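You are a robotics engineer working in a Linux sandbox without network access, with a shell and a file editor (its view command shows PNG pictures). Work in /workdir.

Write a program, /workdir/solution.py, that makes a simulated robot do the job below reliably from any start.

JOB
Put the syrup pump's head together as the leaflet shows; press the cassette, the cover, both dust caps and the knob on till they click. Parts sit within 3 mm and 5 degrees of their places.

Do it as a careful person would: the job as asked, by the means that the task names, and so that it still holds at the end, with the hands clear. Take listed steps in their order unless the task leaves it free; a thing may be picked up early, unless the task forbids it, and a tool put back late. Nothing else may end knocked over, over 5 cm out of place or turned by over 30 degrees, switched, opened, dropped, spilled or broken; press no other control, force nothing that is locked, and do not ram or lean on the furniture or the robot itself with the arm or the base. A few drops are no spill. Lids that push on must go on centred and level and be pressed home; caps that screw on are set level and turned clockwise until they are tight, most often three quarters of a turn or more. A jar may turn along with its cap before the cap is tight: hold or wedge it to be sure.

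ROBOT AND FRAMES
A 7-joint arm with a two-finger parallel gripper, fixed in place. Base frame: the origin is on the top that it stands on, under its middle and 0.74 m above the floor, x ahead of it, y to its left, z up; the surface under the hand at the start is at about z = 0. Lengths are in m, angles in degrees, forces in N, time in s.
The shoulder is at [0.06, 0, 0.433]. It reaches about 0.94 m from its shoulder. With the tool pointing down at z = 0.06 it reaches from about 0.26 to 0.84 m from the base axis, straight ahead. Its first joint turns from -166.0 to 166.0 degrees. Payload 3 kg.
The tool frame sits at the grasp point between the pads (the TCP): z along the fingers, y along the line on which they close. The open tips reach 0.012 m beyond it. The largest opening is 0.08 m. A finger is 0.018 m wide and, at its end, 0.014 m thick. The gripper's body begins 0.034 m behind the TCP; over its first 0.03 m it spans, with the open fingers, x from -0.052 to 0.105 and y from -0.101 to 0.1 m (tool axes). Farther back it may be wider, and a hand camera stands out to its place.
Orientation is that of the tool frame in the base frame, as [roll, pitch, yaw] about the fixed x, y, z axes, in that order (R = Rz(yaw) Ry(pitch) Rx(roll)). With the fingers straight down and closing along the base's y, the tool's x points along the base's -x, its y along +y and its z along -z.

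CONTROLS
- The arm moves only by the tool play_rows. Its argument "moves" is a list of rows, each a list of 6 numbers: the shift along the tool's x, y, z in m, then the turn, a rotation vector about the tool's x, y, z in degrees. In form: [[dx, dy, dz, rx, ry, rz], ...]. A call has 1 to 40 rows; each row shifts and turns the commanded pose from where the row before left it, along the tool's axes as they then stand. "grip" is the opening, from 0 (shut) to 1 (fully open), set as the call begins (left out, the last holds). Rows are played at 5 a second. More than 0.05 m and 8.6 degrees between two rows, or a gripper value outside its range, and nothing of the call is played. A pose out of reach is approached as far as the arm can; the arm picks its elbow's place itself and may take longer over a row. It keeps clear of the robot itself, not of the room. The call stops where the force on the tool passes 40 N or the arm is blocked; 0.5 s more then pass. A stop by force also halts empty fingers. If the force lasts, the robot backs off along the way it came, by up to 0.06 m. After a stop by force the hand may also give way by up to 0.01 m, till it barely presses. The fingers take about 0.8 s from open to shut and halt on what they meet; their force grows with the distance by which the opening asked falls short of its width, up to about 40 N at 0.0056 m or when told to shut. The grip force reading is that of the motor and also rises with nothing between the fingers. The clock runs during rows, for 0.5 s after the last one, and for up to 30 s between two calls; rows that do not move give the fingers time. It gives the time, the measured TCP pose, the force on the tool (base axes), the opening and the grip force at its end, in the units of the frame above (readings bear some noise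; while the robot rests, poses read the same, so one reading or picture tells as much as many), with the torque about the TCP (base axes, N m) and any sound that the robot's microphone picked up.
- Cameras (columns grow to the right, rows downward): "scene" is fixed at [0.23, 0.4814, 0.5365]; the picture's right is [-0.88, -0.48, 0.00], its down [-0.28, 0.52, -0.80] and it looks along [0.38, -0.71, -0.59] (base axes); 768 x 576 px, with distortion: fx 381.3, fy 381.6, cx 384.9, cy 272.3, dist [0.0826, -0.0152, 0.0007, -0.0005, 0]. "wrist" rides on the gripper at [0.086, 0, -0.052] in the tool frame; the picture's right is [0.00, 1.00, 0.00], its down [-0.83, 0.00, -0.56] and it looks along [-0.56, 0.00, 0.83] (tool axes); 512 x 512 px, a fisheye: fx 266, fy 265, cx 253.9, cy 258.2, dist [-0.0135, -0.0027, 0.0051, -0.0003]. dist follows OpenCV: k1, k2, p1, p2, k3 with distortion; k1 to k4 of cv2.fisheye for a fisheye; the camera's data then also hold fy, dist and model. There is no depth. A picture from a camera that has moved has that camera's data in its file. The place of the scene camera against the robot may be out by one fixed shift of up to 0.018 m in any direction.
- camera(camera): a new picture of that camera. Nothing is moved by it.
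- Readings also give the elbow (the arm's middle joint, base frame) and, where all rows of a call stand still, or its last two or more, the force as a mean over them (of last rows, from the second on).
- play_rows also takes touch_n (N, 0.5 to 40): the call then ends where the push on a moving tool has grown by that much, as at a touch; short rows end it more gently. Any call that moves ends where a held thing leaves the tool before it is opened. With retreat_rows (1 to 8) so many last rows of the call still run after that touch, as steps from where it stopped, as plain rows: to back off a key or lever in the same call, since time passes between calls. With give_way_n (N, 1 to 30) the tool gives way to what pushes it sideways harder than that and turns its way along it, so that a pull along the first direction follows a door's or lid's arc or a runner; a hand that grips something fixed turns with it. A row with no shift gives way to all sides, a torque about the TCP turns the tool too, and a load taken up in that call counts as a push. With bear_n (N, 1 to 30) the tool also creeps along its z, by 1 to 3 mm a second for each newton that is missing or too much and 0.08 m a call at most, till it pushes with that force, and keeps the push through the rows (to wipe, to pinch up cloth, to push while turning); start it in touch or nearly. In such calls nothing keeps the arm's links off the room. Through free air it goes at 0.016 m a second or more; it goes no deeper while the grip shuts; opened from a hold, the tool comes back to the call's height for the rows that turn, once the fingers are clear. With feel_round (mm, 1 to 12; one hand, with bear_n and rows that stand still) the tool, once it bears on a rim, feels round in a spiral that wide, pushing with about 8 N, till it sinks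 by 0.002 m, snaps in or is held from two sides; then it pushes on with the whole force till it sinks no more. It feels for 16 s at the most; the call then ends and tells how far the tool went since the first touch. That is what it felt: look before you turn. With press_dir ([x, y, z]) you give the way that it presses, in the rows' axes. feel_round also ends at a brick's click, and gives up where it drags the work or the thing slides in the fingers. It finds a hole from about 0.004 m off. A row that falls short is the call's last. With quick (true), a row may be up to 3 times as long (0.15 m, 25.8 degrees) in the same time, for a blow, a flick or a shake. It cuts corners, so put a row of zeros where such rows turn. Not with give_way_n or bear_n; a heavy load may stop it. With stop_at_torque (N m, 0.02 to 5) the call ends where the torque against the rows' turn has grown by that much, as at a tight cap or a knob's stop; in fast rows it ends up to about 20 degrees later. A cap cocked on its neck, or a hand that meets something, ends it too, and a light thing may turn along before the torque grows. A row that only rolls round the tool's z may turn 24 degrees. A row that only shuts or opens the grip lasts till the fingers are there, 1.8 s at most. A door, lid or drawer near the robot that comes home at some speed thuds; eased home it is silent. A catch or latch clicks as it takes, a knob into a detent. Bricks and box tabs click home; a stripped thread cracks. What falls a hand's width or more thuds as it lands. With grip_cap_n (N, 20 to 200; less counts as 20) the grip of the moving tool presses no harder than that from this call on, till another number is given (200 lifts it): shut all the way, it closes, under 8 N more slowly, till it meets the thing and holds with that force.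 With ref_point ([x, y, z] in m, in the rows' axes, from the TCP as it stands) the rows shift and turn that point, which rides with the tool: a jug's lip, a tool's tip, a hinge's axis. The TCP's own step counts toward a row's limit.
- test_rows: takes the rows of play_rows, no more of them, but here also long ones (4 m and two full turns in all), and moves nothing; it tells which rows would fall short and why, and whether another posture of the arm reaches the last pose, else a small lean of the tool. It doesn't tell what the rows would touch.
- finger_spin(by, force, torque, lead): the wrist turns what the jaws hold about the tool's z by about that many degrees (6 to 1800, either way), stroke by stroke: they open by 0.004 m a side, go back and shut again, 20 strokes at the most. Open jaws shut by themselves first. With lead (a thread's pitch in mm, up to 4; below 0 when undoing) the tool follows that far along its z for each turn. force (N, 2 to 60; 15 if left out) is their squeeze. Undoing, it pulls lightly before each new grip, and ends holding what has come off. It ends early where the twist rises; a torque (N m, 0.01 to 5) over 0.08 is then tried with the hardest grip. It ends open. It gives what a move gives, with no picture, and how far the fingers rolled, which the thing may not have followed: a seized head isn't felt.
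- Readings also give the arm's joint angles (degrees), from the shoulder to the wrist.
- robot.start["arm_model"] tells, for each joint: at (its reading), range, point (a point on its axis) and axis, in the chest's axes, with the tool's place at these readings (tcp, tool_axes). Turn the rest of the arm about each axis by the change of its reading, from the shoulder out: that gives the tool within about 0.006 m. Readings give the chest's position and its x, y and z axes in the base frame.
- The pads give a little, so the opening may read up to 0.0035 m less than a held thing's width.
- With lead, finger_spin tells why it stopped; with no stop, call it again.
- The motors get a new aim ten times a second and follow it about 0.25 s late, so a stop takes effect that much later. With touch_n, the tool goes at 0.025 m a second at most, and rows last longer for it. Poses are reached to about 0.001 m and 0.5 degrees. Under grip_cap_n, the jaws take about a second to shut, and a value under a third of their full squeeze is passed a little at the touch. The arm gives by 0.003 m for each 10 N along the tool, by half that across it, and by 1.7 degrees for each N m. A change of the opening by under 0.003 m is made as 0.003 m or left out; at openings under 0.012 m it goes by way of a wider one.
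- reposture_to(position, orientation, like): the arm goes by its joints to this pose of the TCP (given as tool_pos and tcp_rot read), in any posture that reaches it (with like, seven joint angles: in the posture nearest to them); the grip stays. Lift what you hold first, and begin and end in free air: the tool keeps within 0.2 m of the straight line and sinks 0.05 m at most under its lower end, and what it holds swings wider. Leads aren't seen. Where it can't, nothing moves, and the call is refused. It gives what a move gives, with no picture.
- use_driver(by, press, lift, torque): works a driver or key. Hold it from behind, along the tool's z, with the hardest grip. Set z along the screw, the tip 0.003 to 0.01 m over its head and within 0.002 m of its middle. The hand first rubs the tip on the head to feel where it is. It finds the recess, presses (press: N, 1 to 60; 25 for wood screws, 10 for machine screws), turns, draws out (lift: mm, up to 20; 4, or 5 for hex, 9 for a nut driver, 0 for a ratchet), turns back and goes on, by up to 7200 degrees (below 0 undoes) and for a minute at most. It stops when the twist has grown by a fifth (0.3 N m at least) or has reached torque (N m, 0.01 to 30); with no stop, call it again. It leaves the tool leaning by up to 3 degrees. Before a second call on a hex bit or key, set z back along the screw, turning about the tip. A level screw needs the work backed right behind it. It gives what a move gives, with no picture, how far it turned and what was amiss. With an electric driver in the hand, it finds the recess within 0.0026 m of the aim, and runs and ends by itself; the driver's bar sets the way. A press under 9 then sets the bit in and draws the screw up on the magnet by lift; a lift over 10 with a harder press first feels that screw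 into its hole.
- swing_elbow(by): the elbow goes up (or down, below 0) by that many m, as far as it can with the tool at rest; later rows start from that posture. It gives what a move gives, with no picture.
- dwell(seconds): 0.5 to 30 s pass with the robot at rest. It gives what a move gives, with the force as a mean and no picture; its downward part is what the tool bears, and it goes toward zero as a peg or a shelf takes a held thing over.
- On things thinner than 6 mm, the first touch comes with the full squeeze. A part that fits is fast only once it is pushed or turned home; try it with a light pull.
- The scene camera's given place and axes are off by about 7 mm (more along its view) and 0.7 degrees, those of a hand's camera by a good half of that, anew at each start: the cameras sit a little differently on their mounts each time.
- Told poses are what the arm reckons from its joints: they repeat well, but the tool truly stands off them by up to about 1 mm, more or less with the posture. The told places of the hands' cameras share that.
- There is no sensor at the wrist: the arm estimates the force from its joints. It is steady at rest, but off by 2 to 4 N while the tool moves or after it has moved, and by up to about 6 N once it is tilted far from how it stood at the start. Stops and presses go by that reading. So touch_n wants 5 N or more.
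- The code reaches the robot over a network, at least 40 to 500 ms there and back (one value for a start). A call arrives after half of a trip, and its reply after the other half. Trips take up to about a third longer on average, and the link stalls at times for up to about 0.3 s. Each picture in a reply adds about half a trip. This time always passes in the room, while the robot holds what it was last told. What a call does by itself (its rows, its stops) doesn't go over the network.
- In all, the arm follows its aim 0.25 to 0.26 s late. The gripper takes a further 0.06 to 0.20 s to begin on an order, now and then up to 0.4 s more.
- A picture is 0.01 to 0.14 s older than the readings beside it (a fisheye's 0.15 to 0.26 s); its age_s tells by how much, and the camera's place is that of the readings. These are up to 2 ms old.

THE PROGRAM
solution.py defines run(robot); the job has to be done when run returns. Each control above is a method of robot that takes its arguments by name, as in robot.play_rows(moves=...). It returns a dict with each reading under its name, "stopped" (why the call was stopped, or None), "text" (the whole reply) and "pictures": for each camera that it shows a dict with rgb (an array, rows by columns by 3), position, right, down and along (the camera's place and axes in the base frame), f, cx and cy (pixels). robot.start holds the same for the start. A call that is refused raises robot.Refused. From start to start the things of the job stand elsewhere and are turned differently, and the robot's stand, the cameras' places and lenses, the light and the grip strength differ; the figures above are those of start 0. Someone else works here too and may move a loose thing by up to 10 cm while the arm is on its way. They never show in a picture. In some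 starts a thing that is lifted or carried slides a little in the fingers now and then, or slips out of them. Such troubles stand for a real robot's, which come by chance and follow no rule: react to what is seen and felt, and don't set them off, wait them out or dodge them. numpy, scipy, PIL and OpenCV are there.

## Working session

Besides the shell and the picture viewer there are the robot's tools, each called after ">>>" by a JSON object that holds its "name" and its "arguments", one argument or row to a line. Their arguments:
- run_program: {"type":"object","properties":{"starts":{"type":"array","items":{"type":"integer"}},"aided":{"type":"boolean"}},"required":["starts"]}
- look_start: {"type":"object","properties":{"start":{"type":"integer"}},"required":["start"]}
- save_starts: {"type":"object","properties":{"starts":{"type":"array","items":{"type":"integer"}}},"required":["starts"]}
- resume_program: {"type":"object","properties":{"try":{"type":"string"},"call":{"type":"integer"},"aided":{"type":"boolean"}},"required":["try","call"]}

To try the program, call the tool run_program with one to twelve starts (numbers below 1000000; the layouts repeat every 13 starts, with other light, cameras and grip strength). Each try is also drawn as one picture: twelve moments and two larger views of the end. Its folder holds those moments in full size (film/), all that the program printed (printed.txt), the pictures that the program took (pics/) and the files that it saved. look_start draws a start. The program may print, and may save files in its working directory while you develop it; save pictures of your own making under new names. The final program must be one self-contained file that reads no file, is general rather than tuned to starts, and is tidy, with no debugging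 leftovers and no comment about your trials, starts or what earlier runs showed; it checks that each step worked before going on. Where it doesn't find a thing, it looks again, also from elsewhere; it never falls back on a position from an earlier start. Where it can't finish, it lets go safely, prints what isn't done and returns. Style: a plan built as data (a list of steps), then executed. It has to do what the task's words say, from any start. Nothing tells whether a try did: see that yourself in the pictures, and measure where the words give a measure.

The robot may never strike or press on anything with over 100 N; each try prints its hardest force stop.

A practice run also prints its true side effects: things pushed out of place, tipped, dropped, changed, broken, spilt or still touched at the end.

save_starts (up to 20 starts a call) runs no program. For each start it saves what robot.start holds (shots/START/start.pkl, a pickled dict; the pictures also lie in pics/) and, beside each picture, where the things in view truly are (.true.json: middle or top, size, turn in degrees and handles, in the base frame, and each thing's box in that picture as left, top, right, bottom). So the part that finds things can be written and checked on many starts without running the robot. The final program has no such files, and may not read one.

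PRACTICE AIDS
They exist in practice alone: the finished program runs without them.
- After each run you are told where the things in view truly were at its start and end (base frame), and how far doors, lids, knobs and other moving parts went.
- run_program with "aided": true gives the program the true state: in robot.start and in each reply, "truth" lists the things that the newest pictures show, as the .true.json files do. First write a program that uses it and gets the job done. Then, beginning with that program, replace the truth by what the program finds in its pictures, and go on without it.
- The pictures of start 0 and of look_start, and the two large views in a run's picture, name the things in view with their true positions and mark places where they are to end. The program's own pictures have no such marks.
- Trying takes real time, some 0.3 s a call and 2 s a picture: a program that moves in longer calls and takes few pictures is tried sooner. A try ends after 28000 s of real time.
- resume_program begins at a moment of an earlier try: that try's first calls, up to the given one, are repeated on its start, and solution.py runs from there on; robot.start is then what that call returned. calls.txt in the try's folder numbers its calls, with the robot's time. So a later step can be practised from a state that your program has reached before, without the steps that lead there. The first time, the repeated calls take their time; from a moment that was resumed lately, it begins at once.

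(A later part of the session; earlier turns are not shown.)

```bash
cd /workdir/dev; wc -l v_*.py; cat v_core.py v_fit.py
```

```text
  158 v_arm.py
  172 v_bench.py
  304 v_core.py
  118 v_fit.py
  137 v_hand.py
  279 v_job.py
  166 v_parts.py
 1334 total
"""Puts the syrup pump's head together in the leaflet's order.

The hand camera finds each part and its seat by laying outline models over its pictures. PLAN lists the
steps and Job carries them out. Lengths are in mm and angles in degrees; only the robot's calls use metres.
"""
import copy
import re
from dataclasses import dataclass
from functools import cached_property, lru_cache
from heapq import heappop, heappush
from itertools import islice, product

import cv2
import numpy as np
from scipy.spatial.transform import Rotation


class Setback(Exception):
    """Something went other than planned, and the step may be tried again."""


# ---------------------------------------------------------------- frames

UP = np.array([0.0, 0.0, 1.0])


def frame(pos=(0, 0, 0), turn=(0, 0, 0)):
    """A 4 x 4 pose from a place and a rotation vector."""
    pose = np.eye(4)
    pose[:3, :3] = cv2.Rodrigues(np.radians(np.array(turn, float)))[0]
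    pose[:3, 3] = pos
    return pose


def flat(x=0.0, y=0.0, z=0.0, yaw=0.0):
    return frame((x, y, z), (0, 0, yaw))


def inv(pose):
    return np.linalg.inv(pose)


def apply(pose, points):
    return np.asarray(points, float) @ pose[:3, :3].T + pose[:3, 3]


def shifted(pose, shift):
    return frame(shift) @ pose


def raised(pose, height):
    return shifted(pose, height * UP)


def turned(pose, turn):
    """The pose turned about its own origin, by a rotation vector in the base's axes."""
    return frame(pose[:3, 3], turn) @ frame(-pose[:3, 3]) @ pose


def turn_of(pose):
    return Rotation.from_matrix(pose[:3, :3]).as_rotvec(degrees=True)


def yaw_of(pose):
    return np.degrees(np.arctan2(pose[1, 0] - pose[0, 1], pose[0, 0] + pose[1, 1]))


def tilt_of(pose):
    return np.degrees(np.arccos(np.clip(pose[2, 2], -1, 1)))


def toward(angle):
    return np.array([np.cos(np.radians(angle)), np.sin(np.radians(angle)), 0.0])


def wrap(angle, period=360.0):
    return (angle + period / 2) % period - period / 2


def norm(vector):
    return float(np.linalg.norm(vector))


def apart(a, b):
    """The level distance between two poses."""
    return norm(a[:2, 3] - b[:2, 3])


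def mix(a, b, share):
    return a + share * (b - a)


def square_of_shifts(half, step):
    line = np.arange(-round(half / step), round(half / step) + 1) * step
    x, y = np.meshgrid(line, line)
    return np.c_[x.ravel(), y.ravel(), np.zeros(x.size)]


def disc_of_shifts(radius, step):
    shifts = square_of_shifts(radius, step)
    return shifts[np.linalg.norm(shifts, axis=1) <= radius + step / 2]


# ---------------------------------------------------------------- pictures

PLAIN, GREEN, RED, YELLOW, BLUE = range(5)


class View:
    """One picture with its lens; `told` is the camera's pose as the robot gives it."""

    def __init__(self, picture):
        self.rgb = np.asarray(picture["rgb"])
        self.image = cv2.GaussianBlur(self.rgb.astype(np.float32), (0, 0), 0.6)
        self.focal = np.array([picture["f"], picture.get("fy", picture["f"])])
        self.centre = np.array([picture["cx"], picture["cy"]])
        self.dist = np.array(picture.get("dist", np.zeros(5)), float)
        self.fisheye = picture.get("model") == "fisheye"
        u, _, vt = np.linalg.svd(np.column_stack([picture[k] for k in ("right", "down", "along")]))
        self.told = frame(1000 * np.array(picture["position"]))
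        self.told[:3, :3] = u @ vt
        self.pose, self.tool, self.occluders, self.contrasts = self.told, None, [], {}

    @property
    def eye(self):
        return self.pose[:3, 3]

    @cached_property
    def colours(self):
        r, g, b = np.moveaxis(np.log(self.image + 8), 2, 0)
        red, blue = r - g, b - g
        tests = [red > 0.45, (blue < -0.45) & (red > -0.08), (blue > 0.1) & (blue - red > 0.45), red + blue < -0.26]
        return np.select(tests, [RED, YELLOW, BLUE, GREEN], PLAIN)

    def contrast(self, blur):
        """The colour gradients' tensor (xx, xy, yy) per pixel, relative to the local brightness."""
        blur = max(0.8, round(2.5 * blur) / 2.5)
        if blur not in self.contrasts:
            soft = cv2.GaussianBlur(self.image, (0, 0), blur)
            level = 8 * (cv2.blur(soft.mean(2), (7, 7)) + 40)[..., None] * 1.3 / np.hypot(blur, 1)
            gx, gy = cv2.Sobel(soft, cv2.CV_32F, 1, 0) / level, cv2.Sobel(soft, cv2.CV_32F, 0, 1) / level
            self.contrasts[blur] = np.dstack([(gx * gx).sum(2), (gx * gy).sum(2), (gy * gy).sum(2)])
        return self.contrasts[blur]

    def lens(self, points):
        """Pixels of points that are given in the camera's own axes."""
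        xy, z, k = points[..., :2], points[..., 2:], self.dist
        r = np.maximum(np.linalg.norm(xy, axis=-1, keepdims=True), 1e-9)
        if self.fisheye:
            t = np.arctan2(r, z)
            s = t * t
            bent = t * (1 + s * (k[0] + s * (k[1] + s * (k[2] + s * k[3]))))
        else:
            t = np.minimum(r / np.maximum(z, 1e-6), 2.0)
            s = t * t
            bent = t * (1 + s * (k[0] + s * (k[1] + s * k[4])))
        return self.centre + self.focal * xy * bent / r

    def project(self, points):
        return self.lens(apply(inv(self.pose), points))

    def inside(self, pixels):
        height, width = self.rgb.shape[:2]
        u, v = pixels[..., 0], pixels[..., 1]
        ok = (u > 4) & (u < width - 5) & (v > 4) & (v < height - 5)
        if self.fisheye:
            ok &= np.linalg.norm((pixels - self.centre) / self.focal, axis=-1) < 1.03
        return ok

    def sees(self, points, others=()):
        """Which points are in the picture, and behind neither the hand nor one of the (shape, pose) given."""
        seen = self.inside(self.project(points))
        for shape, pose in (*self.occluders, *others):
            back = inv(pose)
            seen &= ~shape.hides(apply(back, points), apply(back, self.eye), 0.8)
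        return seen

    def sample(self, pixels, image):
        pixels = pixels.astype(np.float32)
        return cv2.remap(image, pixels[..., 0], pixels[..., 1], cv2.INTER_LINEAR, borderMode=cv2.BORDER_REPLICATE)

    def colour_at(self, points):
        """The colour class that the picture shows at each point; -1 outside it."""
        pixels = self.project(points)
        inside = self.inside(pixels)
        u, v = np.moveaxis(np.rint(pixels * inside[..., None]).astype(int), -1, 0)
        return np.where(inside, self.colours[v, u], -1)


# ---------------------------------------------------------------- outline models

class Shape:
    """The edges and colours that a thing shows in a picture, and the solids that it is made of."""

    def __init__(self, spacing=1.0):
        self.spacing = spacing
        self.points, self.tangents, self.inked = np.zeros((0, 3)), np.zeros((0, 3)), np.zeros(0, bool)
        self.spots, self.tints = np.zeros((0, 3)), np.zeros(0, int)
        self.flanks, self.cylinders, self.boxes = [], [], []

    def edge(self, points, tangents, inked=False):
        self.points = np.vstack([self.points, points])
        self.tangents = np.vstack([self.tangents, np.broadcast_to(tangents, points.shape)])
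        self.inked = np.r_[self.inked, np.full(len(points), inked)]
        return self

    def ring(self, x, y, z, radius, start=0, end=360, count=None):
        count = count or max(8, int(np.radians(end - start) * radius / self.spacing))
        a = np.radians(start + (end - start) * (np.arange(count) + 0.5) / count)
        c, s = np.cos(a), np.sin(a)
        return self.edge(np.c_[x + radius * c, y + radius * s, np.full(count, z)], np.c_[-s, c, 0 * c])

    def line(self, a, b, inked=False):
        """A step in colour, or with `inked` the middle of a thin dark stroke."""
        a, b = np.array(a, float), np.array(b, float)
        count = max(3, int(norm(b - a) / self.spacing))
        along = 0.08 + 0.84 * (np.arange(count)[:, None] + 0.5) / count
        return self.edge(a + along * (b - a), (b - a) / norm(b - a), inked)

    def rectangle(self, x0, x1, y0, y1, z):
        corners = [(x0, y0, z), (x1, y0, z), (x1, y1, z), (x0, y1, z)]
        for i in range(4):
            self.line(corners[i - 1], corners[i])
        return self

    def flank(self, x, y, radius, z0, z1):
        """The two side outlines of an upright cylinder."""
        self.flanks.append((x, y, radius, z0, z1))
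        return self

    def tint(self, colour, x, y, z, radius, count=4):
        """Spots on a circle that have this colour."""
        spots = [np.array([x, y, z]) + radius * toward(360 * k / count) for k in range(count)]
        self.spots, self.tints = np.vstack([self.spots, spots]), np.r_[self.tints, [colour] * count]
        return self

    def cylinder(self, x, y, radius, z0, z1):
        self.cylinders.append((x, y, radius, z0, z1))
        return self

    def box(self, x0, x1, y0, y1, z0, z1):
        self.boxes.append((np.array([x0, y0, z0], float), np.array([x1, y1, z1], float)))
        return self

    def carrying(self, riders):
        """This shape together with round things, each given as (shape, place), that sit on it."""
        whole = copy.deepcopy(self)
        for shape, (dx, dy, dz) in riders:
            whole.edge(shape.points + (dx, dy, dz), shape.tangents)
            whole.flanks += [(x + dx, y + dy, r, z0 + dz, z1 + dz) for x, y, r, z0, z1 in shape.flanks]
            whole.cylinders += [(x + dx, y + dy, r, z0 + dz, z1 + dz) for x, y, r, z0, z1 in shape.cylinders]
        return whole

    @cached_property
    def hull(self):
        """Points on the solids' end faces, close enough for no finger to pass between them."""
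        points = []
        for x, y, radius, *ends in self.cylinders:
            for r in np.arange(radius, 0, -9):
                angles = np.linspace(0, 360, 6 + int(r), endpoint=False)
                points += [np.array([x, y, z]) + r * toward(a) for a in angles for z in ends]
        for near, far in self.boxes:
            xs, ys = (np.linspace(a, b, 2 + int((b - a) / 10)) for a, b in zip(near[:2], far[:2]))
            points += [(x, y, z) for x in xs for y in ys for z in (near[2], far[2])]
        return np.array(points)

    def hides(self, points, eye, margin=0.0):
        """Which of the points lie behind a solid, seen from the eye (all in the shape's frame)."""
        ray = eye - points
        ray = np.where(np.abs(ray) < 1e-9, 1e-9, ray)
        hidden = np.zeros(len(points), bool)
        for x, y, radius, z0, z1 in self.cylinders:
            t0, t1 = (z0 - margin - points[:, 2]) / ray[:, 2], (z1 + margin - points[:, 2]) / ray[:, 2]
            low, high = np.maximum(np.minimum(t0, t1), 0), np.minimum(np.maximum(t0, t1), 1)
            off = points[:, :2] - (x, y)
            t = np.clip(-(off * ray[:, :2]).sum(1) / (ray[:, :2] ** 2).sum(1), low, high)
            hidden |= (low < high) & (np.linalg.norm(off + t[:, None] * ray[:, :2], axis=1) < radius + margin)
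        for near, far in self.boxes:
            t0, t1 = (near - margin - points) / ray, (far + margin - points) / ray
            hidden |= np.maximum(np.minimum(t0, t1).max(1), 0) < np.minimum(np.maximum(t0, t1).min(1), 1)
        return hidden

    def lowest(self, pose):
        return apply(pose, self.hull)[:, 2].min()

    def strikes(self, pose, points, margin):
        """Whether the shape, let down from above to this pose, would come that near to one of the points."""
        back = inv(pose)
        return bool(self.hides(apply(back, points), apply(back, pose[:3, 3] - 1e6 * UP), margin).any())

    def outline(self, eye):
        """Points, tangents and kinds of the edges that face the eye."""
        points, tangents, inked = [self.points], [self.tangents], [self.inked]
        for x, y, radius, z0, z1 in self.flanks:
            heights = np.linspace(z0, z1, max(3, round((z1 - z0) / self.spacing)))[:, None] * UP
            away = eye[:2] - (x, y)
            spread = np.arccos(min(1.0, radius / max(norm(away), 1e-6)))
            for angle in np.degrees(np.arctan2(away[1], away[0]) + np.array([-spread, spread])):
                points.append(heights + (x, y, 0) + radius * toward(angle))
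                tangents.append(np.tile(UP, (len(heights), 1)))
                inked.append(np.zeros(len(heights), bool))
        points = np.vstack(points)
        seen = ~self.hides(points, eye, -0.25)
        return points[seen], np.vstack(tangents)[seen], np.concatenate(inked)[seen]


# ---------------------------------------------------------------- laying models over pictures

def visible_edges(view, shape, pose, others=()):
    """The shape's edges in this view: points in its own frame, their pixels, pixel normals and kinds."""
    points, tangents, inked = shape.outline(apply(inv(pose), view.eye))
    world = apply(pose, points)
    pixels = view.project(world)
    along = view.project(apply(pose, points + 0.2 * tangents)) - pixels
    length = np.linalg.norm(along, axis=1)
    seen = view.sees(world, others) & (length > 0.03 * view.focal[0] / np.linalg.norm(world - view.eye, axis=1))
    normals = along[:, ::-1] * (1, -1) / np.maximum(length, 1e-9)[:, None]
    return points[seen], pixels[seen], normals[seen], inked[seen]


def match(view, shape, pose, others, reach):
    """Pairs the shape's visible edge points with the picture's nearest edges, and says how clear these are."""
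    points, pixels, normals, inked = visible_edges(view, shape, pose, others)
    if not len(points):
        return points, pixels, normals, np.zeros(0)
    steps = np.arange(-reach - 2, reach + 2.01, 0.5)
    across = pixels[:, None] + steps[None, :, None] * normals[:, None]
    side = (normals[:, ::-1] * (1, -1))[:, None]
    profile = sum(view.sample(across + k * side, view.image) for k in (-1, 0, 1)) / 3
    level = profile.mean((1, 2))[:, None] + 40
    slope = np.linalg.norm(profile[:, 4:-2] - profile[:, 2:-4], axis=2) / level
    dip = (profile[:, 6:] + profile[:, :-6] - 2 * profile[:, 3:-3]).mean(2) / level
    strength, steps = np.where(inked[:, None], dip, slope), steps[4:-4]
    before, peak, after = strength[:, :-2], strength[:, 1:-1], strength[:, 2:]
    merit = np.where((peak >= before) & (peak > after), peak, 0) * np.exp(-(steps / reach) ** 2)
    best = np.arange(len(points)), merit.argmax(1)
    before, peak, after = before[best], peak[best], after[best]
    offsets = steps[best[1]] + 0.25 * (before - after) / np.minimum(before - 2 * peak + after, -1e-9)
    clear = np.clip((peak - 0.015) / 0.06, 0, 1) * (merit[best] > 0)
    return points, pixels + np.where(clear > 0, offsets, 0)[:, None] * normals, normals, clear


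def misfit(view, camera, pose, pairs):
    points, found, normals, _ = pairs
    return ((view.lens(apply(inv(camera) @ pose, points)) - found) * normals).sum(1)


def solve(residuals, clear, start, spread, scale):
    """Robust Gauss-Newton on pixel residuals; `spread` is each unknown's prior doubt, 0 to keep it fixed."""
    x, free = start.copy(), np.flatnonzero(spread)
    for _ in range(3):
        r = residuals(x)
        slopes = np.column_stack([(residuals(x + 0.01 * np.eye(len(x))[i]) - r) / 0.01 for i in free])
        weight = clear / (1 + (r / scale) ** 2) ** 2
        prior = 1 / spread[free] ** 2
        x[free] -= np.linalg.solve(slopes.T @ (weight[:, None] * slopes) + np.diag(prior),
                                   slopes.T @ (weight * r) + prior * x[free])
    return x


def agreement(view, shape, pose, others=()):
    """The share of the shape's visible edges that the picture shows just there."""
    pairs = match(view, shape, pose, others, 2)
    if len(pairs[0]) < 12:
        return 0.0
    return float(np.mean(np.minimum(2 * pairs[3], 1) * (np.abs(misfit(view, view.pose, pose, pairs)) < 0.9)))


def fit(views, shape, guess, spread, others=(), pivot=None):
    """Refines a pose on the pictures' edges. `spread` is the doubt in shift and turn, about itself or a pivot."""
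    x, spread = np.zeros(6), np.array(spread, float)
    pivot = frame(guess[:3, 3]) if pivot is None else pivot

    def pose_at(x):
        return pivot @ frame(x[:3], x[3:]) @ inv(pivot) @ guess

    def residuals(x):
        return np.concatenate([misfit(v, v.pose, pose_at(x), p) for v, p in zip(views, pairs)])

    for reach in (4, 3, 2, 2):
        pairs = [match(view, shape, pose_at(x), others, reach) for view in views]
        clear = np.concatenate([p[3] for p in pairs])
        if len(clear) < 12:
            return guess
        x = solve(residuals, clear, x, spread, 0.45 * reach)
    return pose_at(x)


def search(view, shape, guess, shifts, grain, yaws=(0,), others=(), tinted=False):
    """Tries the guess at every shift and yaw; gives the score and the pose that lie best on the picture's edges."""
    best = (0.0, guess)
    blur = 0.6 * grain * view.focal[0] / norm(guess[:3, 3] - view.eye)
    for yaw in yaws:
        pose, tried = turned(guess, yaw * UP), shifts
        if tinted:
            colours = view.colour_at(apply(pose, shape.spots)[None] + shifts[:, None])
            right, glare = colours == shape.tints, colours == PLAIN
            tried = shifts[((right | glare).mean(1) > 0.7) & (right.mean(1) >= 0.25)]
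            if not len(tried):
                continue
        points, _, normals, _ = visible_edges(view, shape, pose, others)
        if len(points) < 20:
            continue
        pick = np.linspace(0, len(points) - 1, min(len(points), 70)).astype(int)
        nx, ny = normals[pick].T
        pixels = view.project(apply(pose, points[pick])[None] + tried[:, None])
        xx, xy, yy = np.moveaxis(view.sample(pixels, view.contrast(blur)), 2, 0)
        across = np.sqrt(np.maximum(xx * nx * nx + 2 * xy * nx * ny + yy * ny * ny, 0))
        along = np.sqrt(np.maximum(xx * ny * ny - 2 * xy * nx * ny + yy * nx * nx, 0))
        score = (np.maximum(across - along, 0) / (across + 0.025)).mean(1)
        if score.max() > best[0]:
            best = (float(score.max()), shifted(pose, tried[score.argmax()]))
    return best


def home_in(view, shape, guess, radius, yaw, others=()):
    """The pose within that radius and yaw of the guess that suits the picture best."""
    for grain in ((radius / 7, radius / 35) if radius > 4 else (radius / 5,)):
        guess = search(view, shape, guess, disc_of_shifts(radius, grain), grain,
                       np.unique(np.linspace(-yaw, yaw, 7)), others)[1]
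        radius, yaw = grain, yaw / 4
    return fit([view], shape, guess, (3, 3, 0.3, 0, 0, 3 if yaw else 0), others)
```

```bash
cd /workdir/dev; cat v_parts.py v_arm.py
```

```text
# ---------------------------------------------------------------- the pump's parts

MAT_HALF, MAT_TOP = np.array([330.0, 150.0]), 10.0
DRIVE_HALF, DRIVE_MIDDLE, DRIVE_TOP = np.array([100.0, 70.0]), np.array([23.0, -11.5, 0.0]), 72.3
SPINDLE = (92.0, -48.0)
PIN = 14.14
CORNERS = ((1, 1), (-1, 1), (-1, -1), (1, -1))
PORT_X, PORT_Y = 31.0, -51.0


def drive_shape():
    """Its frame lies on the top at the shaft, x toward the display and y toward the back."""
    shape = Shape().rectangle(72.1, 112.2, 18.15, 40.05, 0).ring(0, 0, 0.2, 11.1)
    for angle in range(-45, 226, 30):
        shape.line((*SPINDLE, 0) + 15.7 * toward(angle), (*SPINDLE, 0) + 18.3 * toward(angle), inked=True)
    for x in (-36.15, -32.2, -25.8, 39.1):
        shape.line((x, -73.5, 0), (x, -68, 0), inked=True)
    shape.line((37, -66.9, 0), (42, -66.9, 0), inked=True)
    shape.cylinder(-55, 0, 3, 0, 44).cylinder(55, 0, 4, 0, 44).cylinder(*SPINDLE, 3, 0, 12)
    return shape.box(-3.5, 3.5, -3.5, 3.5, 0, 30).box(-77, 123, -81.5, 58.5, MAT_TOP - DRIVE_TOP, -0.5)


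def rotor_shape():
    shape = Shape().ring(0, 0, 4.3, 28, count=100).rectangle(-3.7, 3.7, -3.7, 3.7, 34).flank(0, 0, 7.4, 14, 30)
    for sx, sy in CORNERS:
        shape.flank(sx * PIN, sy * PIN, 2.4, 16, 26).ring(sx * PIN, sy * PIN, 27, 2.45, count=20)
        shape.cylinder(sx * PIN, sy * PIN, 2.4, 4, 27).cylinder(sx * PIN, sy * PIN, 1.7, 27, 29)
    return shape.cylinder(0, 0, 7.4, 4, 33.8).cylinder(0, 0, 28, 0, 4.3).tint(BLUE, 0, 0, 4.3, 22, 8)


def roller_shape():
    shape = Shape(0.7).ring(0, 0, 18, 7.85).ring(0, 0, 18, 2.7).ring(0, 0, 0, 7.85).flank(0, 0, 7.85, 1, 17)
    return shape.cylinder(0, 0, 7.85, 0, 18).tint(PLAIN, 0, 0, 18, 5.3)


def star_shape():
    """The arm at +x +y is the pointed one."""
    shape = Shape(0.8).ring(0, 0, 4, 8.3).ring(PIN, PIN, 4, 7.5, 50, 135)
    shape.line((19.4, 8.8, 4), (23.2, 13.6, 4)).line((23.2, 14.2, 4), (19.2, 19.8, 4))
    for k, (sx, sy) in enumerate(CORNERS):
        if k:
            shape.ring(sx * PIN, sy * PIN, 4, 7.5, 90 * k - 45, 90 * k + 135)
        shape.line((sx * 3.7, sy * 14.3, 4), (sx * 8.8, sy * 19.4, 4))
        shape.line((sx * 14.3, sy * 3.7, 4), (sx * 19.4, sy * 8.8, 4))
        shape.ring(sx * PIN, sy * PIN, 4, 2.85).cylinder(sx * PIN, sy * PIN, 7.5, 0, 4)
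    return shape.cylinder(0, 0, 14.5, 0, 4).tint(PLAIN, 0, 0, 4, 11.5, 8)


def cassette_shape():
    """Its frame lies under the middle between the ears; the red port is at -x."""
    shape = Shape(1.5).ring(0, 0, 38, 43.9, 0, 180).ring(0, 0, 38, 34, 0, 180)
    shape.line((-22, -60, 38), (22, -60, 38)).line((-30, -41, 38), (30, -41, 38))
    for side, bore, colour in ((-1, 3.05, RED), (1, 4.05, YELLOW)):
        shape.line((side * 43.9, -10, 38), (side * 43.9, -55, 38)).line((side * 34, 0, 38), (side * 34, -40, 38))
        shape.ring(side * 55, 0, 38, 8.7, -10 - 90 * side, 190 - 90 * side).ring(side * 55, 0, 38, bore, count=20)
        shape.ring(side * PORT_X, PORT_Y, 38.4, 8.95, count=48).tint(colour, side * PORT_X, PORT_Y, 38.4, 6.3, 6)
        shape.cylinder(side * PORT_X, PORT_Y, 3.5, 38, 50).cylinder(side * 55, 0, 8.7, 0, 38)
        shape.box(side * 39 - 4.9, side * 39 + 4.9, -60, 0, 0, 38)
    for angle in range(6, 180, 12):
        shape.cylinder(*39 * toward(angle)[:2], 4.9, 0, 38)
    return shape.box(-43.9, 43.9, -60, -41, 0, 38).tint(PLAIN, 0, -50.5, 38, 6, 2)


def cover_shape():
    """Only its blue grip shows well."""
    shape = Shape(0.8).ring(0, 0, 25.6, 10.7).ring(0, 0, 14.4, 10.7).flank(0, 0, 10.7, 15, 25)
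    return shape.cylinder(0, 0, 10.7, 14.4, 25.6).cylinder(0, 0, 42, 0, 9.6).tint(BLUE, 0, 0, 25.6, 6.5).tint(BLUE, 0, 0, 17, 6.5)


def cap_shape(colour):
    shape = Shape(0.7).ring(0, 0, 16, 7.2).ring(0, 0, 0, 7.2).flank(0, 0, 7.2, 1, 15)
    return shape.cylinder(0, 0, 7.2, 0, 16).tint(colour, 0, 0, 16, 3.5).tint(colour, 0, 0, 5, 2)


def knob_shape():
    """Its sides mirror the room, so only its top face counts."""
    shape = Shape(0.7).ring(0, 0, 18.3, 10.55).tint(PLAIN, 0, 0, 18.3, 6)
    return shape.cylinder(0, 0, 10.55, 0, 18.3).cylinder(0, 0, 12, 0, 3)


def leaflet_room():
    """The room behind the mat, in the mat's frame, where the leaflet leans back on its stand."""
    shape = Shape()
    for k in range(6):
        shape.box(-60, 560, 186 + 17 * k, 195 + 17 * k, 0, 45 * k + 35)
    return shape


@dataclass(frozen=True, eq=False)
class Hold:
    """A way to take a part: the TCP's place on it, its width there, and the headings of the hand's camera."""
    point: tuple
    width: float
    headings: tuple = tuple(range(0, 360, 15))
    cost: float = 0.0


@dataclass(frozen=True, eq=False)
class Kind:
    """A sort of part. After a turn by `period` it looks much the same; a round one has 0."""
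    name: str
    shape: Shape
    radius: float
    holds: tuple = ()
    period: float = 0.0
    keyed: bool = False
    stands_at: float = 0.0
    landmark: tuple = (0, 0, 0)

    @property
    def grain(self):
        return max(1.1, self.radius / 22)

    @property
    def yaw_step(self):
        return np.degrees(2 * self.grain / self.radius) if self.period else 0.0


SQUARE = (0, 90, 180, 270)
DRIVE = Kind("drive", drive_shape(), 120, period=360, landmark=(55, -15, 0))
ROTOR = Kind("rotor", rotor_shape(), 28, (Hold((0, 0, 28), 14.8, SQUARE),), period=90)
ROLLER = Kind("roller", roller_shape(), 8, (Hold((0, 0, 16), 15.7),))
STAR = Kind("star plate", star_shape(), 27, (Hold((0, 0, 11.5), 36, SQUARE),), period=90, keyed=True, stands_at=4.5)
CASSETTE = Kind("cassette", cassette_shape(), 60, (Hold((0, -50.5, 35), 19, (0, 180)),
                                                   Hold((-39, -24, 38), 10, (90, 270), cost=3),
                                                   Hold((39, -24, 38), 10, (90, 270), cost=3)),
                period=360, keyed=True, landmark=(0, -25, 38))
COVER = Kind("cover", cover_shape(), 11, (Hold((0, 0, 26), 21.4),))
RED_CAP = Kind("red cap", cap_shape(RED), 7, (Hold((0, 0, 16), 14),))
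YELLOW_CAP = Kind("yellow cap", cap_shape(YELLOW), 7, (Hold((0, 0, 16), 14),))
KNOB = Kind("knob", knob_shape(), 12, (Hold((0, 0, 17), 22.5),))


# ---------------------------------------------------------------- the plan

@dataclass(frozen=True, eq=False)
class Step:
    """One part goes onto `base`, at `seat` in that one's frame, sliding on by `depth`.

    `facing` is the heading, in the same frame, from which the hand's camera sees the seat best.
    `press` is where the fingertips then push till the part clicks.
    """
    title: str
    kind: Kind
    base: Kind
    seat: tuple
    depth: float
    facing: float
    press: Hold = None


PLAN = [
    Step("rotor onto the shaft", ROTOR, DRIVE, (0, 0, 1.5), 28, 180),
    Step("first roller onto its pin", ROLLER, ROTOR, (PIN, PIN, 5), 24, 45),
    Step("second roller onto its pin", ROLLER, ROTOR, (-PIN, PIN, 5), 24, 135),
    Step("third roller onto its pin", ROLLER, ROTOR, (-PIN, -PIN, 5), 24, 225),
    Step("fourth roller onto its pin", ROLLER, ROTOR, (PIN, -PIN, 5), 24, 315),
    Step("star plate over the pins", STAR, ROTOR, (0, 0, 23), 11, 180),
    Step("cassette onto the posts", CASSETTE, DRIVE, (0, 0, 0), 44, 180, Hold((0, 0, 38), 66, (90, 270))),
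    Step("cover onto the cassette", COVER, CASSETTE, (0, 0, 31.7), 6.5, 270, Hold((0, 0, 25.6), 0)),
    Step("red cap onto the red port", RED_CAP, CASSETTE, (-PORT_X, PORT_Y, 38.4), 12, 225, Hold((0, 0, 17.2), 0)),
    Step("yellow cap onto the yellow port", YELLOW_CAP, CASSETTE, (PORT_X, PORT_Y, 38.4), 12, 315, Hold((0, 0, 17.2), 0)),
    Step("knob onto the spindle", KNOB, DRIVE, (*SPINDLE, 0.3), 12, 0, Hold((0, 0, 18.3), 0)),
]


# ---------------------------------------------------------------- the arm

DOWN = frame(turn=(0, 180, 0))
STILL = [0.0] * 6
TIP = 12.1                      # how far the fingertips reach beyond the TCP
FOLDED, STRETCHED = 214, 700    # the wrist's least and greatest distance from the shoulder
LEAST_BEND = 45                 # the least angle between the tool and the line from the shoulder to the wrist


def pointing_down(pos, heading):
    """The tool upright at a place, with its camera toward the compass angle `heading`."""
    return flat(*pos, heading - 180) @ DOWN


@lru_cache(maxsize=64)
def hand_shape(opening):
    """Fingers, body and camera in the tool's frame."""
    shape = Shape()
    for side in (-1, 1):
        shape.box(-9.2, 9.2, *sorted([side * opening / 2, side * (opening / 2 + 14)]), -7, TIP - 1)
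        shape.box(-10.5, 10.5, *sorted([side * (opening / 2 + 2), side * (opening / 2 + 26)]), -40, -7)
    return shape.box(-35, 35, -105, 105, -200, -35).box(-54, -35, -23, 23, -200, -43)


CAMERA_BODY = Shape().box(35, 70, -10, 10, -200, -62).box(68, 98, -17, 17, -100, -36).box(98, 109, -17, 17, -100, -47)


class Arm:
    """Moves and pictures in the base frame. It keeps the commanded pose, `aim`, which the rows start from."""

    def __init__(self, robot):
        self.robot = robot
        model = robot.start["arm_model"]
        self.shoulder = 1000 * (np.array(robot.start["chest position"]) + model["point"][0])
        self.roll_range = model["range"][6]
        self.mount_error, self.told_offset, self.clicked = np.eye(4), np.zeros(3), False
        self.note(robot.start)

    def note(self, reply, aim=None):
        self.pose = frame(1000 * np.array(reply["tool_pos"]))
        self.pose[:3, :3] = Rotation.from_euler("xyz", reply["tcp_rot"], degrees=True).as_matrix()
        self.opening, self.force = 1000 * reply["opening"], np.array(reply["force"], float)
        self.joints = np.array(reply["joint angles"], float)  #D
        self.twist = np.abs(reply["joint angles"])[[2, 4]].max()
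        self.stopped = reply["stopped"] or ("the arm can't get there" if "out of reach" in reply["text"] else None)
        self.aim = self.pose if aim is None or self.stopped else aim
        self.clicked |= bool(re.search("heard.*(snap|click)", reply["text"]))

    def play(self, rows, **options):
        """Plays rows, in as many calls as it takes; says whether they ran to their end."""
        for first in range(0, len(rows), 40):
            batch, aim = rows[first:first + 40], self.aim
            for row in batch:
                aim = aim @ frame(1000 * np.array(row[:3]), row[3:])
            self.note(self.robot.play_rows(moves=batch, **options), aim)
            if self.stopped:
                return False
        return True

    def rows_through(self, poses, pace, spin_pace):
        rows, at = [], self.aim
        for pose in poses:
            shift, spin = pose[:3, 3] - at[:3, 3], turn_of(inv(at) @ pose)
            count = int(np.ceil(max(norm(shift) / pace, norm(spin) / spin_pace, 0.01)))
            for _ in range(count):
                move = frame(at[:3, :3].T @ shift / count, spin / count)
                rows.append([float(v) for v in (*move[:3, 3] / 1000, *spin / count)])
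                at = at @ move
        return rows

    def go(self, *poses, pace=25.0, rest=2, **options):
        """Goes straight from pose to pose, by `pace` mm a row at the most; a pose given twice is a pause."""
        return self.play(self.rows_through(poses, pace, 8) + [STILL] * rest, **options)

    def reaches(self, *poses):
        """Whether the robot finds that it can go through these poses."""
        return "would fall short" not in self.robot.test_rows(moves=self.rows_through(poses, 400, 60))

    def allowing(self, goal):
        """Where to aim for a goal nearby, given how far the arm now stands off its aim."""
        return shifted(goal, self.aim[:3, 3] - self.pose[:3, 3])

    def settle(self, goal):
        """Comes down to the goal again and again, aiming off by the last error, till the joints stop close to it."""
        aim = self.allowing(goal)
        for _ in range(5):
            self.go(raised(aim, 6), aim, pace=6)
            error, twist = self.pose[:3, 3] - goal[:3, 3], turn_of(self.pose @ inv(goal))
            if self.stopped or norm(error) > 4:
                raise Setback(self.stopped or "something is in the way above the seat")
            if norm(error[:2]) < 0.3 and norm(twist) < 0.4:
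                return
            aim = turned(shifted(aim, -0.7 * error), -0.6 * twist)

    def bear_down(self, unloaded, most, done):
        """Pushes straight down, harder and harder, till `done()` or that many newtons; then takes the load off."""
        for _ in range(25):
            load = self.force - unloaded
            if done() or load[2] > most:
                break
            sideways = np.clip(load[:2] / 10, -0.6, 0.6)
            if not self.go(shifted(self.aim, (*sideways, -1.5))):
                break
        self.go(shifted(self.aim, self.pose[:3, 3] - self.aim[:3, 3]))
        return done()

    def untwist(self):
        """Brings the elbow and the wrist back into the arm's own plane."""
        pose = self.pose
        if self.twist > 15:
            like = [self.outward(pose), 0, 0, 145, 0, 35, np.mean(self.roll_range) - self.bearing(pose)[0]]
            angles = Rotation.from_matrix(pose[:3, :3]).as_euler("xyz", degrees=True)
            self.note(self.robot.reposture_to(position=(pose[:3, 3] / 1000).tolist(), orientation=angles.tolist(),
                                              like=[float(angle) for angle in like]))

    def grip(self, width):
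        self.play([STILL] * 5, grip=float(np.clip(width / 80, 0, 1)))

    def view(self, camera="wrist"):
        view = View(self.robot.camera(camera=camera)["pictures"][camera])
        if camera == "wrist":
            view.tool, view.occluders = self.pose, [(hand_shape(self.opening), self.pose)]
            view.pose = shifted(view.told, -self.told_offset) @ self.mount_error
        return view

    def outward(self, pose):
        """The compass angle from the shoulder to the pose."""
        return np.degrees(np.arctan2(*(pose[:2, 3] - self.shoulder[:2])[::-1]))

    def strain(self, pose):
        """How far the pose is too near for the elbow and the wrist (below 0), or too far for the arm's length."""
        back, out = -pose[:3, 2], toward(self.outward(pose))
        out = out - back * (out @ back)
        wrist = pose[:3, 3] + 207 * back - 88 * out / norm(out) - self.shoulder
        bend = np.degrees(np.arccos(-back @ wrist / norm(wrist)))
        return min(0, norm(wrist) - FOLDED, bend - LEAST_BEND) + max(0, norm(wrist) - STRETCHED)

    def eased(self, pose):
        """The pose, leaning as far as the arm needs to get there."""
        axis = toward(self.outward(pose) - 90 * np.sign(self.strain(pose)))
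        for _ in range(45):
            if not self.strain(pose):
                break
            pose = turned(pose, axis)
        return pose

    def bearing(self, pose):
        """Splits the tool's attitude into the last joint's turn from its middle, a heading to match, and a lean."""
        axis = np.cross(UP, -pose[:3, 2])
        lean = axis / max(norm(axis), 1e-9) * tilt_of(pose @ DOWN)
        middle = self.outward(pose) + 180 - np.mean(self.roll_range)
        roll = wrap(yaw_of(turned(pose, -lean) @ DOWN) + 180 - middle)
        return roll, middle + roll, lean

    def can_face(self, pose):
        return abs(self.bearing(pose)[0]) < np.ptp(self.roll_range) / 2 - 9
```

```bash
cd /workdir/dev; cat v_bench.py v_hand.py
```

```text
# ---------------------------------------------------------------- what lies where

TILE = 30.0
SURE = 1.5      # a sighting of this quality needs no second look


@dataclass(eq=False)
class Part:
    kind: Kind
    pose: np.ndarray
    quality: float = 1.0

    def overlaps(self, other):
        return apart(self.pose, other.pose) < 0.8 * (min(self.kind.radius, 35) + min(other.kind.radius, 35))


def biggest_patch(mask, points):
    """The points of the mask's largest connected patch, and the middle, sizes and yaw of a rectangle round them."""
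    count, labels, stats, _ = cv2.connectedComponentsWithStats(mask.astype(np.uint8))
    if count < 2:
        return None
    patch = points[labels == 1 + stats[1:, cv2.CC_STAT_AREA].argmax()]
    middle, sizes, yaw = cv2.minAreaRect(patch[:, :2].astype(np.float32))
    return np.array(middle), np.array(sorted(sizes, reverse=True)), yaw + 90 * (sizes[0] < sizes[1])


def ground_grid(centre, half, step):
    points = square_of_shifts(half, step) + (*centre, MAT_TOP)
    return points.reshape(round(len(points) ** 0.5), -1, 3)


def find_mat(view, least):
    """The green mat's pose, if the view shows at least that share of its length and width."""
    points = ground_grid((300, 0), 900, 4)
    green = (view.colour_at(points) == GREEN).astype(np.uint8)
    patch = biggest_patch(cv2.morphologyEx(green, cv2.MORPH_OPEN, np.ones((3, 3))), points)
    if patch and np.all(patch[1] > 2 * least * MAT_HALF) and np.all(patch[1] < 2.5 * MAT_HALF):
        return flat(*patch[0], MAT_TOP, patch[2])
    return None


def find_drive(view, mat, others=()):
    """The drive's pose: it is the largest thing on the mat, and its print tells which way round it stands."""
    points = ground_grid(mat[:2, 3], 400, 4)
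    on_mat = np.all(np.abs(apply(inv(mat), points)[..., :2]) < MAT_HALF - 8, axis=2)
    solid = on_mat & view.sees(points.reshape(-1, 3)).reshape(on_mat.shape) & (view.colour_at(points) != GREEN)
    solid = cv2.morphologyEx(solid.astype(np.uint8), cv2.MORPH_CLOSE, np.ones((3, 3)))
    patch = biggest_patch(cv2.morphologyEx(solid, cv2.MORPH_OPEN, np.ones((13, 13))), points)
    if patch is None:
        return None
    middle = view.eye[:2] + (patch[0] - view.eye[:2]) * (view.eye[2] - DRIVE_TOP) / (view.eye[2] - MAT_TOP)
    outline = drive_shape().rectangle(*np.ravel(DRIVE_MIDDLE[:2, None] + np.outer(DRIVE_HALF, (-1, 1))), -1)
    best = (0.45, None)
    for quarter in SQUARE:
        guess = flat(*middle, DRIVE_TOP, patch[2] + quarter) @ frame(-DRIVE_MIDDLE)
        guess = search(view, outline, guess, disc_of_shifts(45, 2.5), 2.5, range(-8, 9, 2))[1]
        pose = home_in(view, DRIVE.shape, guess, 8, 3)
        quality = agreement(view, DRIVE.shape, pose, others)
        print('  drive', pz(pose), round(quality, 2))  #D
        if quality > best[0]:
            best = (quality, shifted(pose, (DRIVE_TOP - pose[2, 3]) * UP))
    return best[1]


class Bench:
    """The mat, the drive, the parts that are on it (by step, in their base's frame) and the loose ones."""

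    def __init__(self):
        self.mat = self.drive = None
        self.built, self.loose = {}, []
        self.leaflet = leaflet_room()

    def pose_of(self, kind):
        if kind is DRIVE:
            return self.drive
        return next(self.pose_of(step.base) @ seat for step, seat in self.built.items() if step.kind is kind)

    def set_pose(self, kind, pose):
        if kind is DRIVE:
            self.drive = pose
        for step in self.built:
            if step.kind is kind:
                self.built[step] = inv(self.pose_of(step.base)) @ pose

    def seat(self, step):
        return self.pose_of(step.base) @ frame(step.seat)

    def assembly(self):
        return [(DRIVE.shape, self.drive)] + [(step.kind.shape, self.pose_of(step.base) @ seat)
                                              for step, seat in self.built.items()]

    def model_of(self, kind):
        """A built part's shape together with the round parts on it, and the rest of the assembly."""
        riders = [step for step in self.built if step.base is kind and not step.kind.period]
        merged = [kind.shape] + [step.kind.shape for step in riders]
        return (kind.shape.carrying([(step.kind.shape, step.seat) for step in riders]),
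                [thing for thing in self.assembly() if thing[0] not in merged])

    def obstacles(self, but=None):
        """Points on all that the hand has to keep clear of."""
        things = [(part.kind.shape, part.pose) for part in self.loose if part is not but]
        if self.drive is None:
            return np.zeros((0, 3))
        things += [(self.leaflet, self.mat), *self.assembly()]
        points = np.vstack([apply(pose, shape.hull) for shape, pose in things])
        return points[points[:, 2] > MAT_TOP + 2]

    def support(self, point):
        """The height of the surface under a point."""
        if np.all(np.abs(apply(inv(self.drive), point) - DRIVE_MIDDLE)[:2] < DRIVE_HALF):
            return DRIVE_TOP
        return MAT_TOP if np.all(np.abs(apply(inv(self.mat), point))[:2] < MAT_HALF) else 0.0

    def spot(self, view, kind, tiles):
        """What looks like a loose part of this kind on these tiles."""
        others = self.assembly()
        yaws = np.arange(0, kind.period, kind.yaw_step) if kind.period else (0,)
        shifts, hits, found = square_of_shifts(TILE / 2, kind.grain), [], []
        for tile in tiles:
            guess = flat(*tile[:2], self.support(tile) + kind.stands_at, yaw_of(self.drive))
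            hits.append(search(view, kind.shape, guess, shifts, kind.grain, yaws, tinted=True))
        for score, guess in sorted(hits, key=lambda hit: -hit[0])[:14]:
            if score < 0.3 or any(apart(guess, part.pose) < kind.radius for part in found):
                continue
            pose = home_in(view, kind.shape, guess, 1.5 * kind.grain, kind.yaw_step / 2, others)
            pose = self.right_way_round(view, kind, pose, others)
            whole = len(kind.shape.outline(apply(inv(pose), view.eye))[0])
            shown = len(visible_edges(view, kind.shape, pose, others)[0]) / whole
            quality = agreement(view, kind.shape, pose, others) * min(1.0, shown / 0.7)
            if quality > 0.65:
                found.append(Part(kind, pose, quality + score))
                found[-1].dbg = (score, quality, shown)  #D
        return found

    def right_way_round(self, view, kind, pose, others):
        """Of the turns at which a part looks much the same, the one that the picture favours, or else the drive's."""
        if not kind.period:
            return pose
        options = [pose @ flat(yaw=yaw) for yaw in np.arange(0, 360, kind.period)]
        return max(options, key=lambda option: kind.keyed * agreement(view, kind.shape, option, others)
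                   + 0.012 * (abs(wrap(yaw_of(option) - yaw_of(self.drive))) < 45))

    def update(self, view, kinds, around, radius, astray=False):
        """Puts what the view shows on the mat round a point in place of what was known there.

        With `astray` it also looks on the drive and beside the mat.
        """
        tiles = disc_of_shifts(radius, TILE) + (*around[:2], 0)
        tiles[:, 2] = [self.support(tile) + 10 for tile in tiles]
        beyond = (np.abs(apply(inv(self.mat), tiles)[:, :2]) - MAT_HALF).max(1)
        wanted = beyond < 130 if astray else (beyond < 0) & (tiles[:, 2] < DRIVE_TOP)
        tiles = tiles[wanted & view.sees(tiles, self.assembly()[:1])]
        found = []
        for part in sorted((part for kind in set(kinds) for part in self.spot(view, kind, tiles)),
                           key=lambda part: -part.quality):
            top = apply(part.pose, [part.kind.shape.hull[:, 2].max() * UP])
            if not any(map(part.overlaps, found)) and view.sees(top, [(p.kind.shape, p.pose) for p in found])[0]:
                found.append(part)
        for part in self.loose:
            rim = apply(part.pose, disc_of_shifts(part.kind.radius, part.kind.radius) + 15 * UP)
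            searched = any(norm(tile[:2] - part.pose[:2, 3]) < 0.75 * TILE for tile in tiles)
            if not (searched and view.sees(rim, self.assembly()).all() or any(map(part.overlaps, found))):
                found.append(part)
        self.loose = []
        for part in sorted(found, key=lambda part: -part.quality):
            if part.quality > SURE or len(self.known(part.kind)) < kinds.count(part.kind):
                self.loose.append(part)

    def known(self, kind):
        return [part for part in self.loose if part.kind is kind]


# ---------------------------------------------------------------- moving and looking among the things

ROOMY = 300     # this far out from the shoulder, the hand can turn any way


class Hand:
    """The arm among the things on the bench, with the part that it holds and that part's pose in the tool."""

    def __init__(self, robot):
        self.arm, self.bench = Arm(robot), Bench()
        self.part = self.held = None

    def load(self, pose):
        return [(self.part.kind.shape, pose @ self.held)] if self.part else []

    def above(self, pose, points):
        """The lowest pose over this one at which the hand and its load are well clear of the points and the mat."""
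        points = points[np.linalg.norm(points[:, :2] - pose[:2, 3], axis=1) < 240]
        body = hand_shape(self.arm.opening)
        while True:
            at = self.arm.eased(pose)
            solids = [(body, at), (CAMERA_BODY, at), *self.load(at)]
            if not any(shape.strikes(place, points, 10) or shape.lowest(place) < MAT_TOP + 10 for shape, place in solids):
                return pose
            pose = raised(pose, 5)

    def route(self, *stops):
        """Poses from the first stop through the others, over all that lies between and no higher than need be."""
        arm, points, path = self.arm, self.bench.obstacles(), [stops[0]]
        for start, end in zip(stops, stops[1:]):
            (_, from_heading, from_lean), (_, to_heading, to_lean) = arm.bearing(start), arm.bearing(end)
            count = int(np.ceil(max(apart(start, end) / 22, abs(to_heading - from_heading) / 7.5, 1)))
            path += [turned(pointing_down(mix(start[:3, 3], end[:3, 3], t), mix(from_heading, to_heading, t)),
                            mix(from_lean, to_lean, t)) for t in np.arange(1, count + 1) / count]
        heights = np.array([self.above(pose, points)[2, 3] for pose in path])
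        rows_between = np.abs(np.arange(len(path))[:, None] - np.arange(len(path)))
        heights = (heights - 20 * np.maximum(rows_between - 1, 0)).max(1)
        return [arm.eased(raised(pose, height - pose[2, 3])) for pose, height in zip(path, heights)]

    def way_to(self, goal, *onward):
        """A route on which the arm can get to the goal and onward, direct or well out from its base; else None."""
        arm = self.arm
        ends = [arm.aim, goal]
        outer = [shifted(end, max(0, ROOMY - apart(end, frame(arm.shoulder))) * toward(arm.outward(end))) for end in ends]
        for stops in (ends, [arm.aim, *outer, goal])[:1 + any(map(apart, ends, outer))]:
            path = self.route(*stops)
            if arm.reaches(*path[::1 + len(path) // 25], path[-1], goal, *onward):
                return [path[0], *path, path[-1], goal]
        print('  no way to', pz(goal @ DOWN))  #D
        return None

    def follow(self, way):
        if way is None:
            raise Setback("the arm can't get there")
        if not self.arm.go(*way, pace=30) or norm(self.arm.pose[:3, 3] - way[-1][:3, 3]) > 15:
            raise Setback(self.arm.stopped or "the arm didn't get there")
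        self.arm.aim = self.arm.pose

    def travel(self, *goals):
        """Goes to the first of the goals that the arm can get to."""
        self.follow(next(filter(None, map(self.way_to, goals)), None))

    def regroup(self, heading):
        """Takes up the arm's plainest posture, high above the drive."""
        self.travel(pointing_down(apply(self.bench.drive, (0, -50, 170)), heading))
        self.arm.untwist()

    def view(self):
        view = self.arm.view()
        view.occluders += self.load(view.tool)
        return view

    def look_over(self, point, height, heading):
        """A picture from above the point, with the camera toward that heading if the arm can do so with ease."""
        arm, points, options = self.arm, self.bench.obstacles(), []
        for swing, ahead, lift in product(SQUARE, (70, 20, -30), (0, 50)):
            wish = pointing_down(point + (height + lift) * UP - ahead * toward(heading + swing), heading + swing)
            pose = arm.eased(self.above(wish, points))
            if arm.can_face(pose):
                cost = tilt_of(pose @ DOWN) + 15 * (swing > 0) + (pose[2, 3] - point[2] - height) / 10 - ahead / 3
                options.append((cost, pose))
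        self.travel(*(pose for _, pose in sorted(options, key=lambda option: option[0])))
        return self.view()

    def find_drive(self):
        """Finds the mat and the drive from high above."""
        arm, bench = self.arm, self.bench
        rough = bench.mat if bench.mat is not None else find_mat(arm.view("scene"), 0.6)
        guesses = [flat(*480 * toward(angle), angle) for angle in (0, -40, 40, -80, 80)]
        for guess in ([rough] if rough is not None else []) + guesses:
            headings = [yaw_of(guess) + side for side in (-90, 90)]
            poses = [arm.eased(pointing_down((*guess[:2, 3], 330), heading)) for heading in headings]
            for pose in filter(arm.can_face, poses):
                arm.go(arm.eased(raised(arm.aim, max(0, 330 - arm.aim[2, 3]))), rest=0)
                self.travel(pose)
                view = self.view()
                mat = find_mat(view, 0.85)
                drive = None if mat is None else find_drive(view, mat)
                if drive is not None:
                    bench.drive = drive
                    bench.mat = mat @ flat(yaw=180 * (abs(wrap(yaw_of(mat) - yaw_of(drive))) > 90))
                    return
        raise Setback("the drive is nowhere to be seen")

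    def calibrate(self):
        """Works out how the camera really sits on the hand, from the drive's print as it shows from all sides."""
        arm, drive, views, pairs = self.arm, self.bench.drive, [], []
        poses = [drive @ flat(45, -15, 0, swing) @ pointing_down(place, 0)
                 for swing in SQUARE for place in ((-75, -55, 90), (-30, 55, 110))]
        for pose in sorted(filter(arm.can_face, poses), key=lambda pose: arm.bearing(pose)[0]):
            self.travel(arm.eased(pose))
            view = self.view()
            seen = fit([view], DRIVE.shape, home_in(view, DRIVE.shape, drive, 20, 3), (5, 5, 5, 0.7, 0.7, 3))
            print('  cal', pz(seen), agreement(view, DRIVE.shape, seen))  #D
            if agreement(view, DRIVE.shape, seen) > 0.7:
                views.append(view)
                pairs.append(match(view, DRIVE.shape, seen, (), 2))
        if len(views) < 3:
            raise Setback("the drive's print doesn't show clearly")
        terms = np.vstack([np.hstack([view.tool[:3, :3], np.eye(3)[:, :2]]) for view in views])
        reach = np.concatenate([view.told[:3, 3] - view.tool[:3, 3] for view in views])
        arm.told_offset = np.r_[np.linalg.lstsq(terms, reach, rcond=None)[0][3:], 0]

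        def residuals(x):
            mount, place = frame(x[:3], x[3:6]), drive @ flat(x[6], x[7], 0, x[8])
            return np.concatenate([misfit(view, shifted(view.told, -arm.told_offset) @ mount, place, paired)
                                   for view, paired in zip(views, pairs)])

        x, clear = np.zeros(9), np.concatenate([paired[3] for paired in pairs])
        for scale in (30, 5, 1.5, 0.8):
            x = solve(residuals, clear, x, np.array([8, 8, 8, 1, 1, 1, 30, 30, 10.0]), scale)
        print('  cal', x, arm.told_offset, np.median(np.abs(residuals(x))))  #D
        if np.median(np.abs(residuals(x))) > 0.6:
            raise Setback("the pictures of the drive don't agree")
        arm.mount_error, self.bench.drive = frame(x[:3], x[3:6]), drive @ flat(x[6], x[7], 0, x[8])
```

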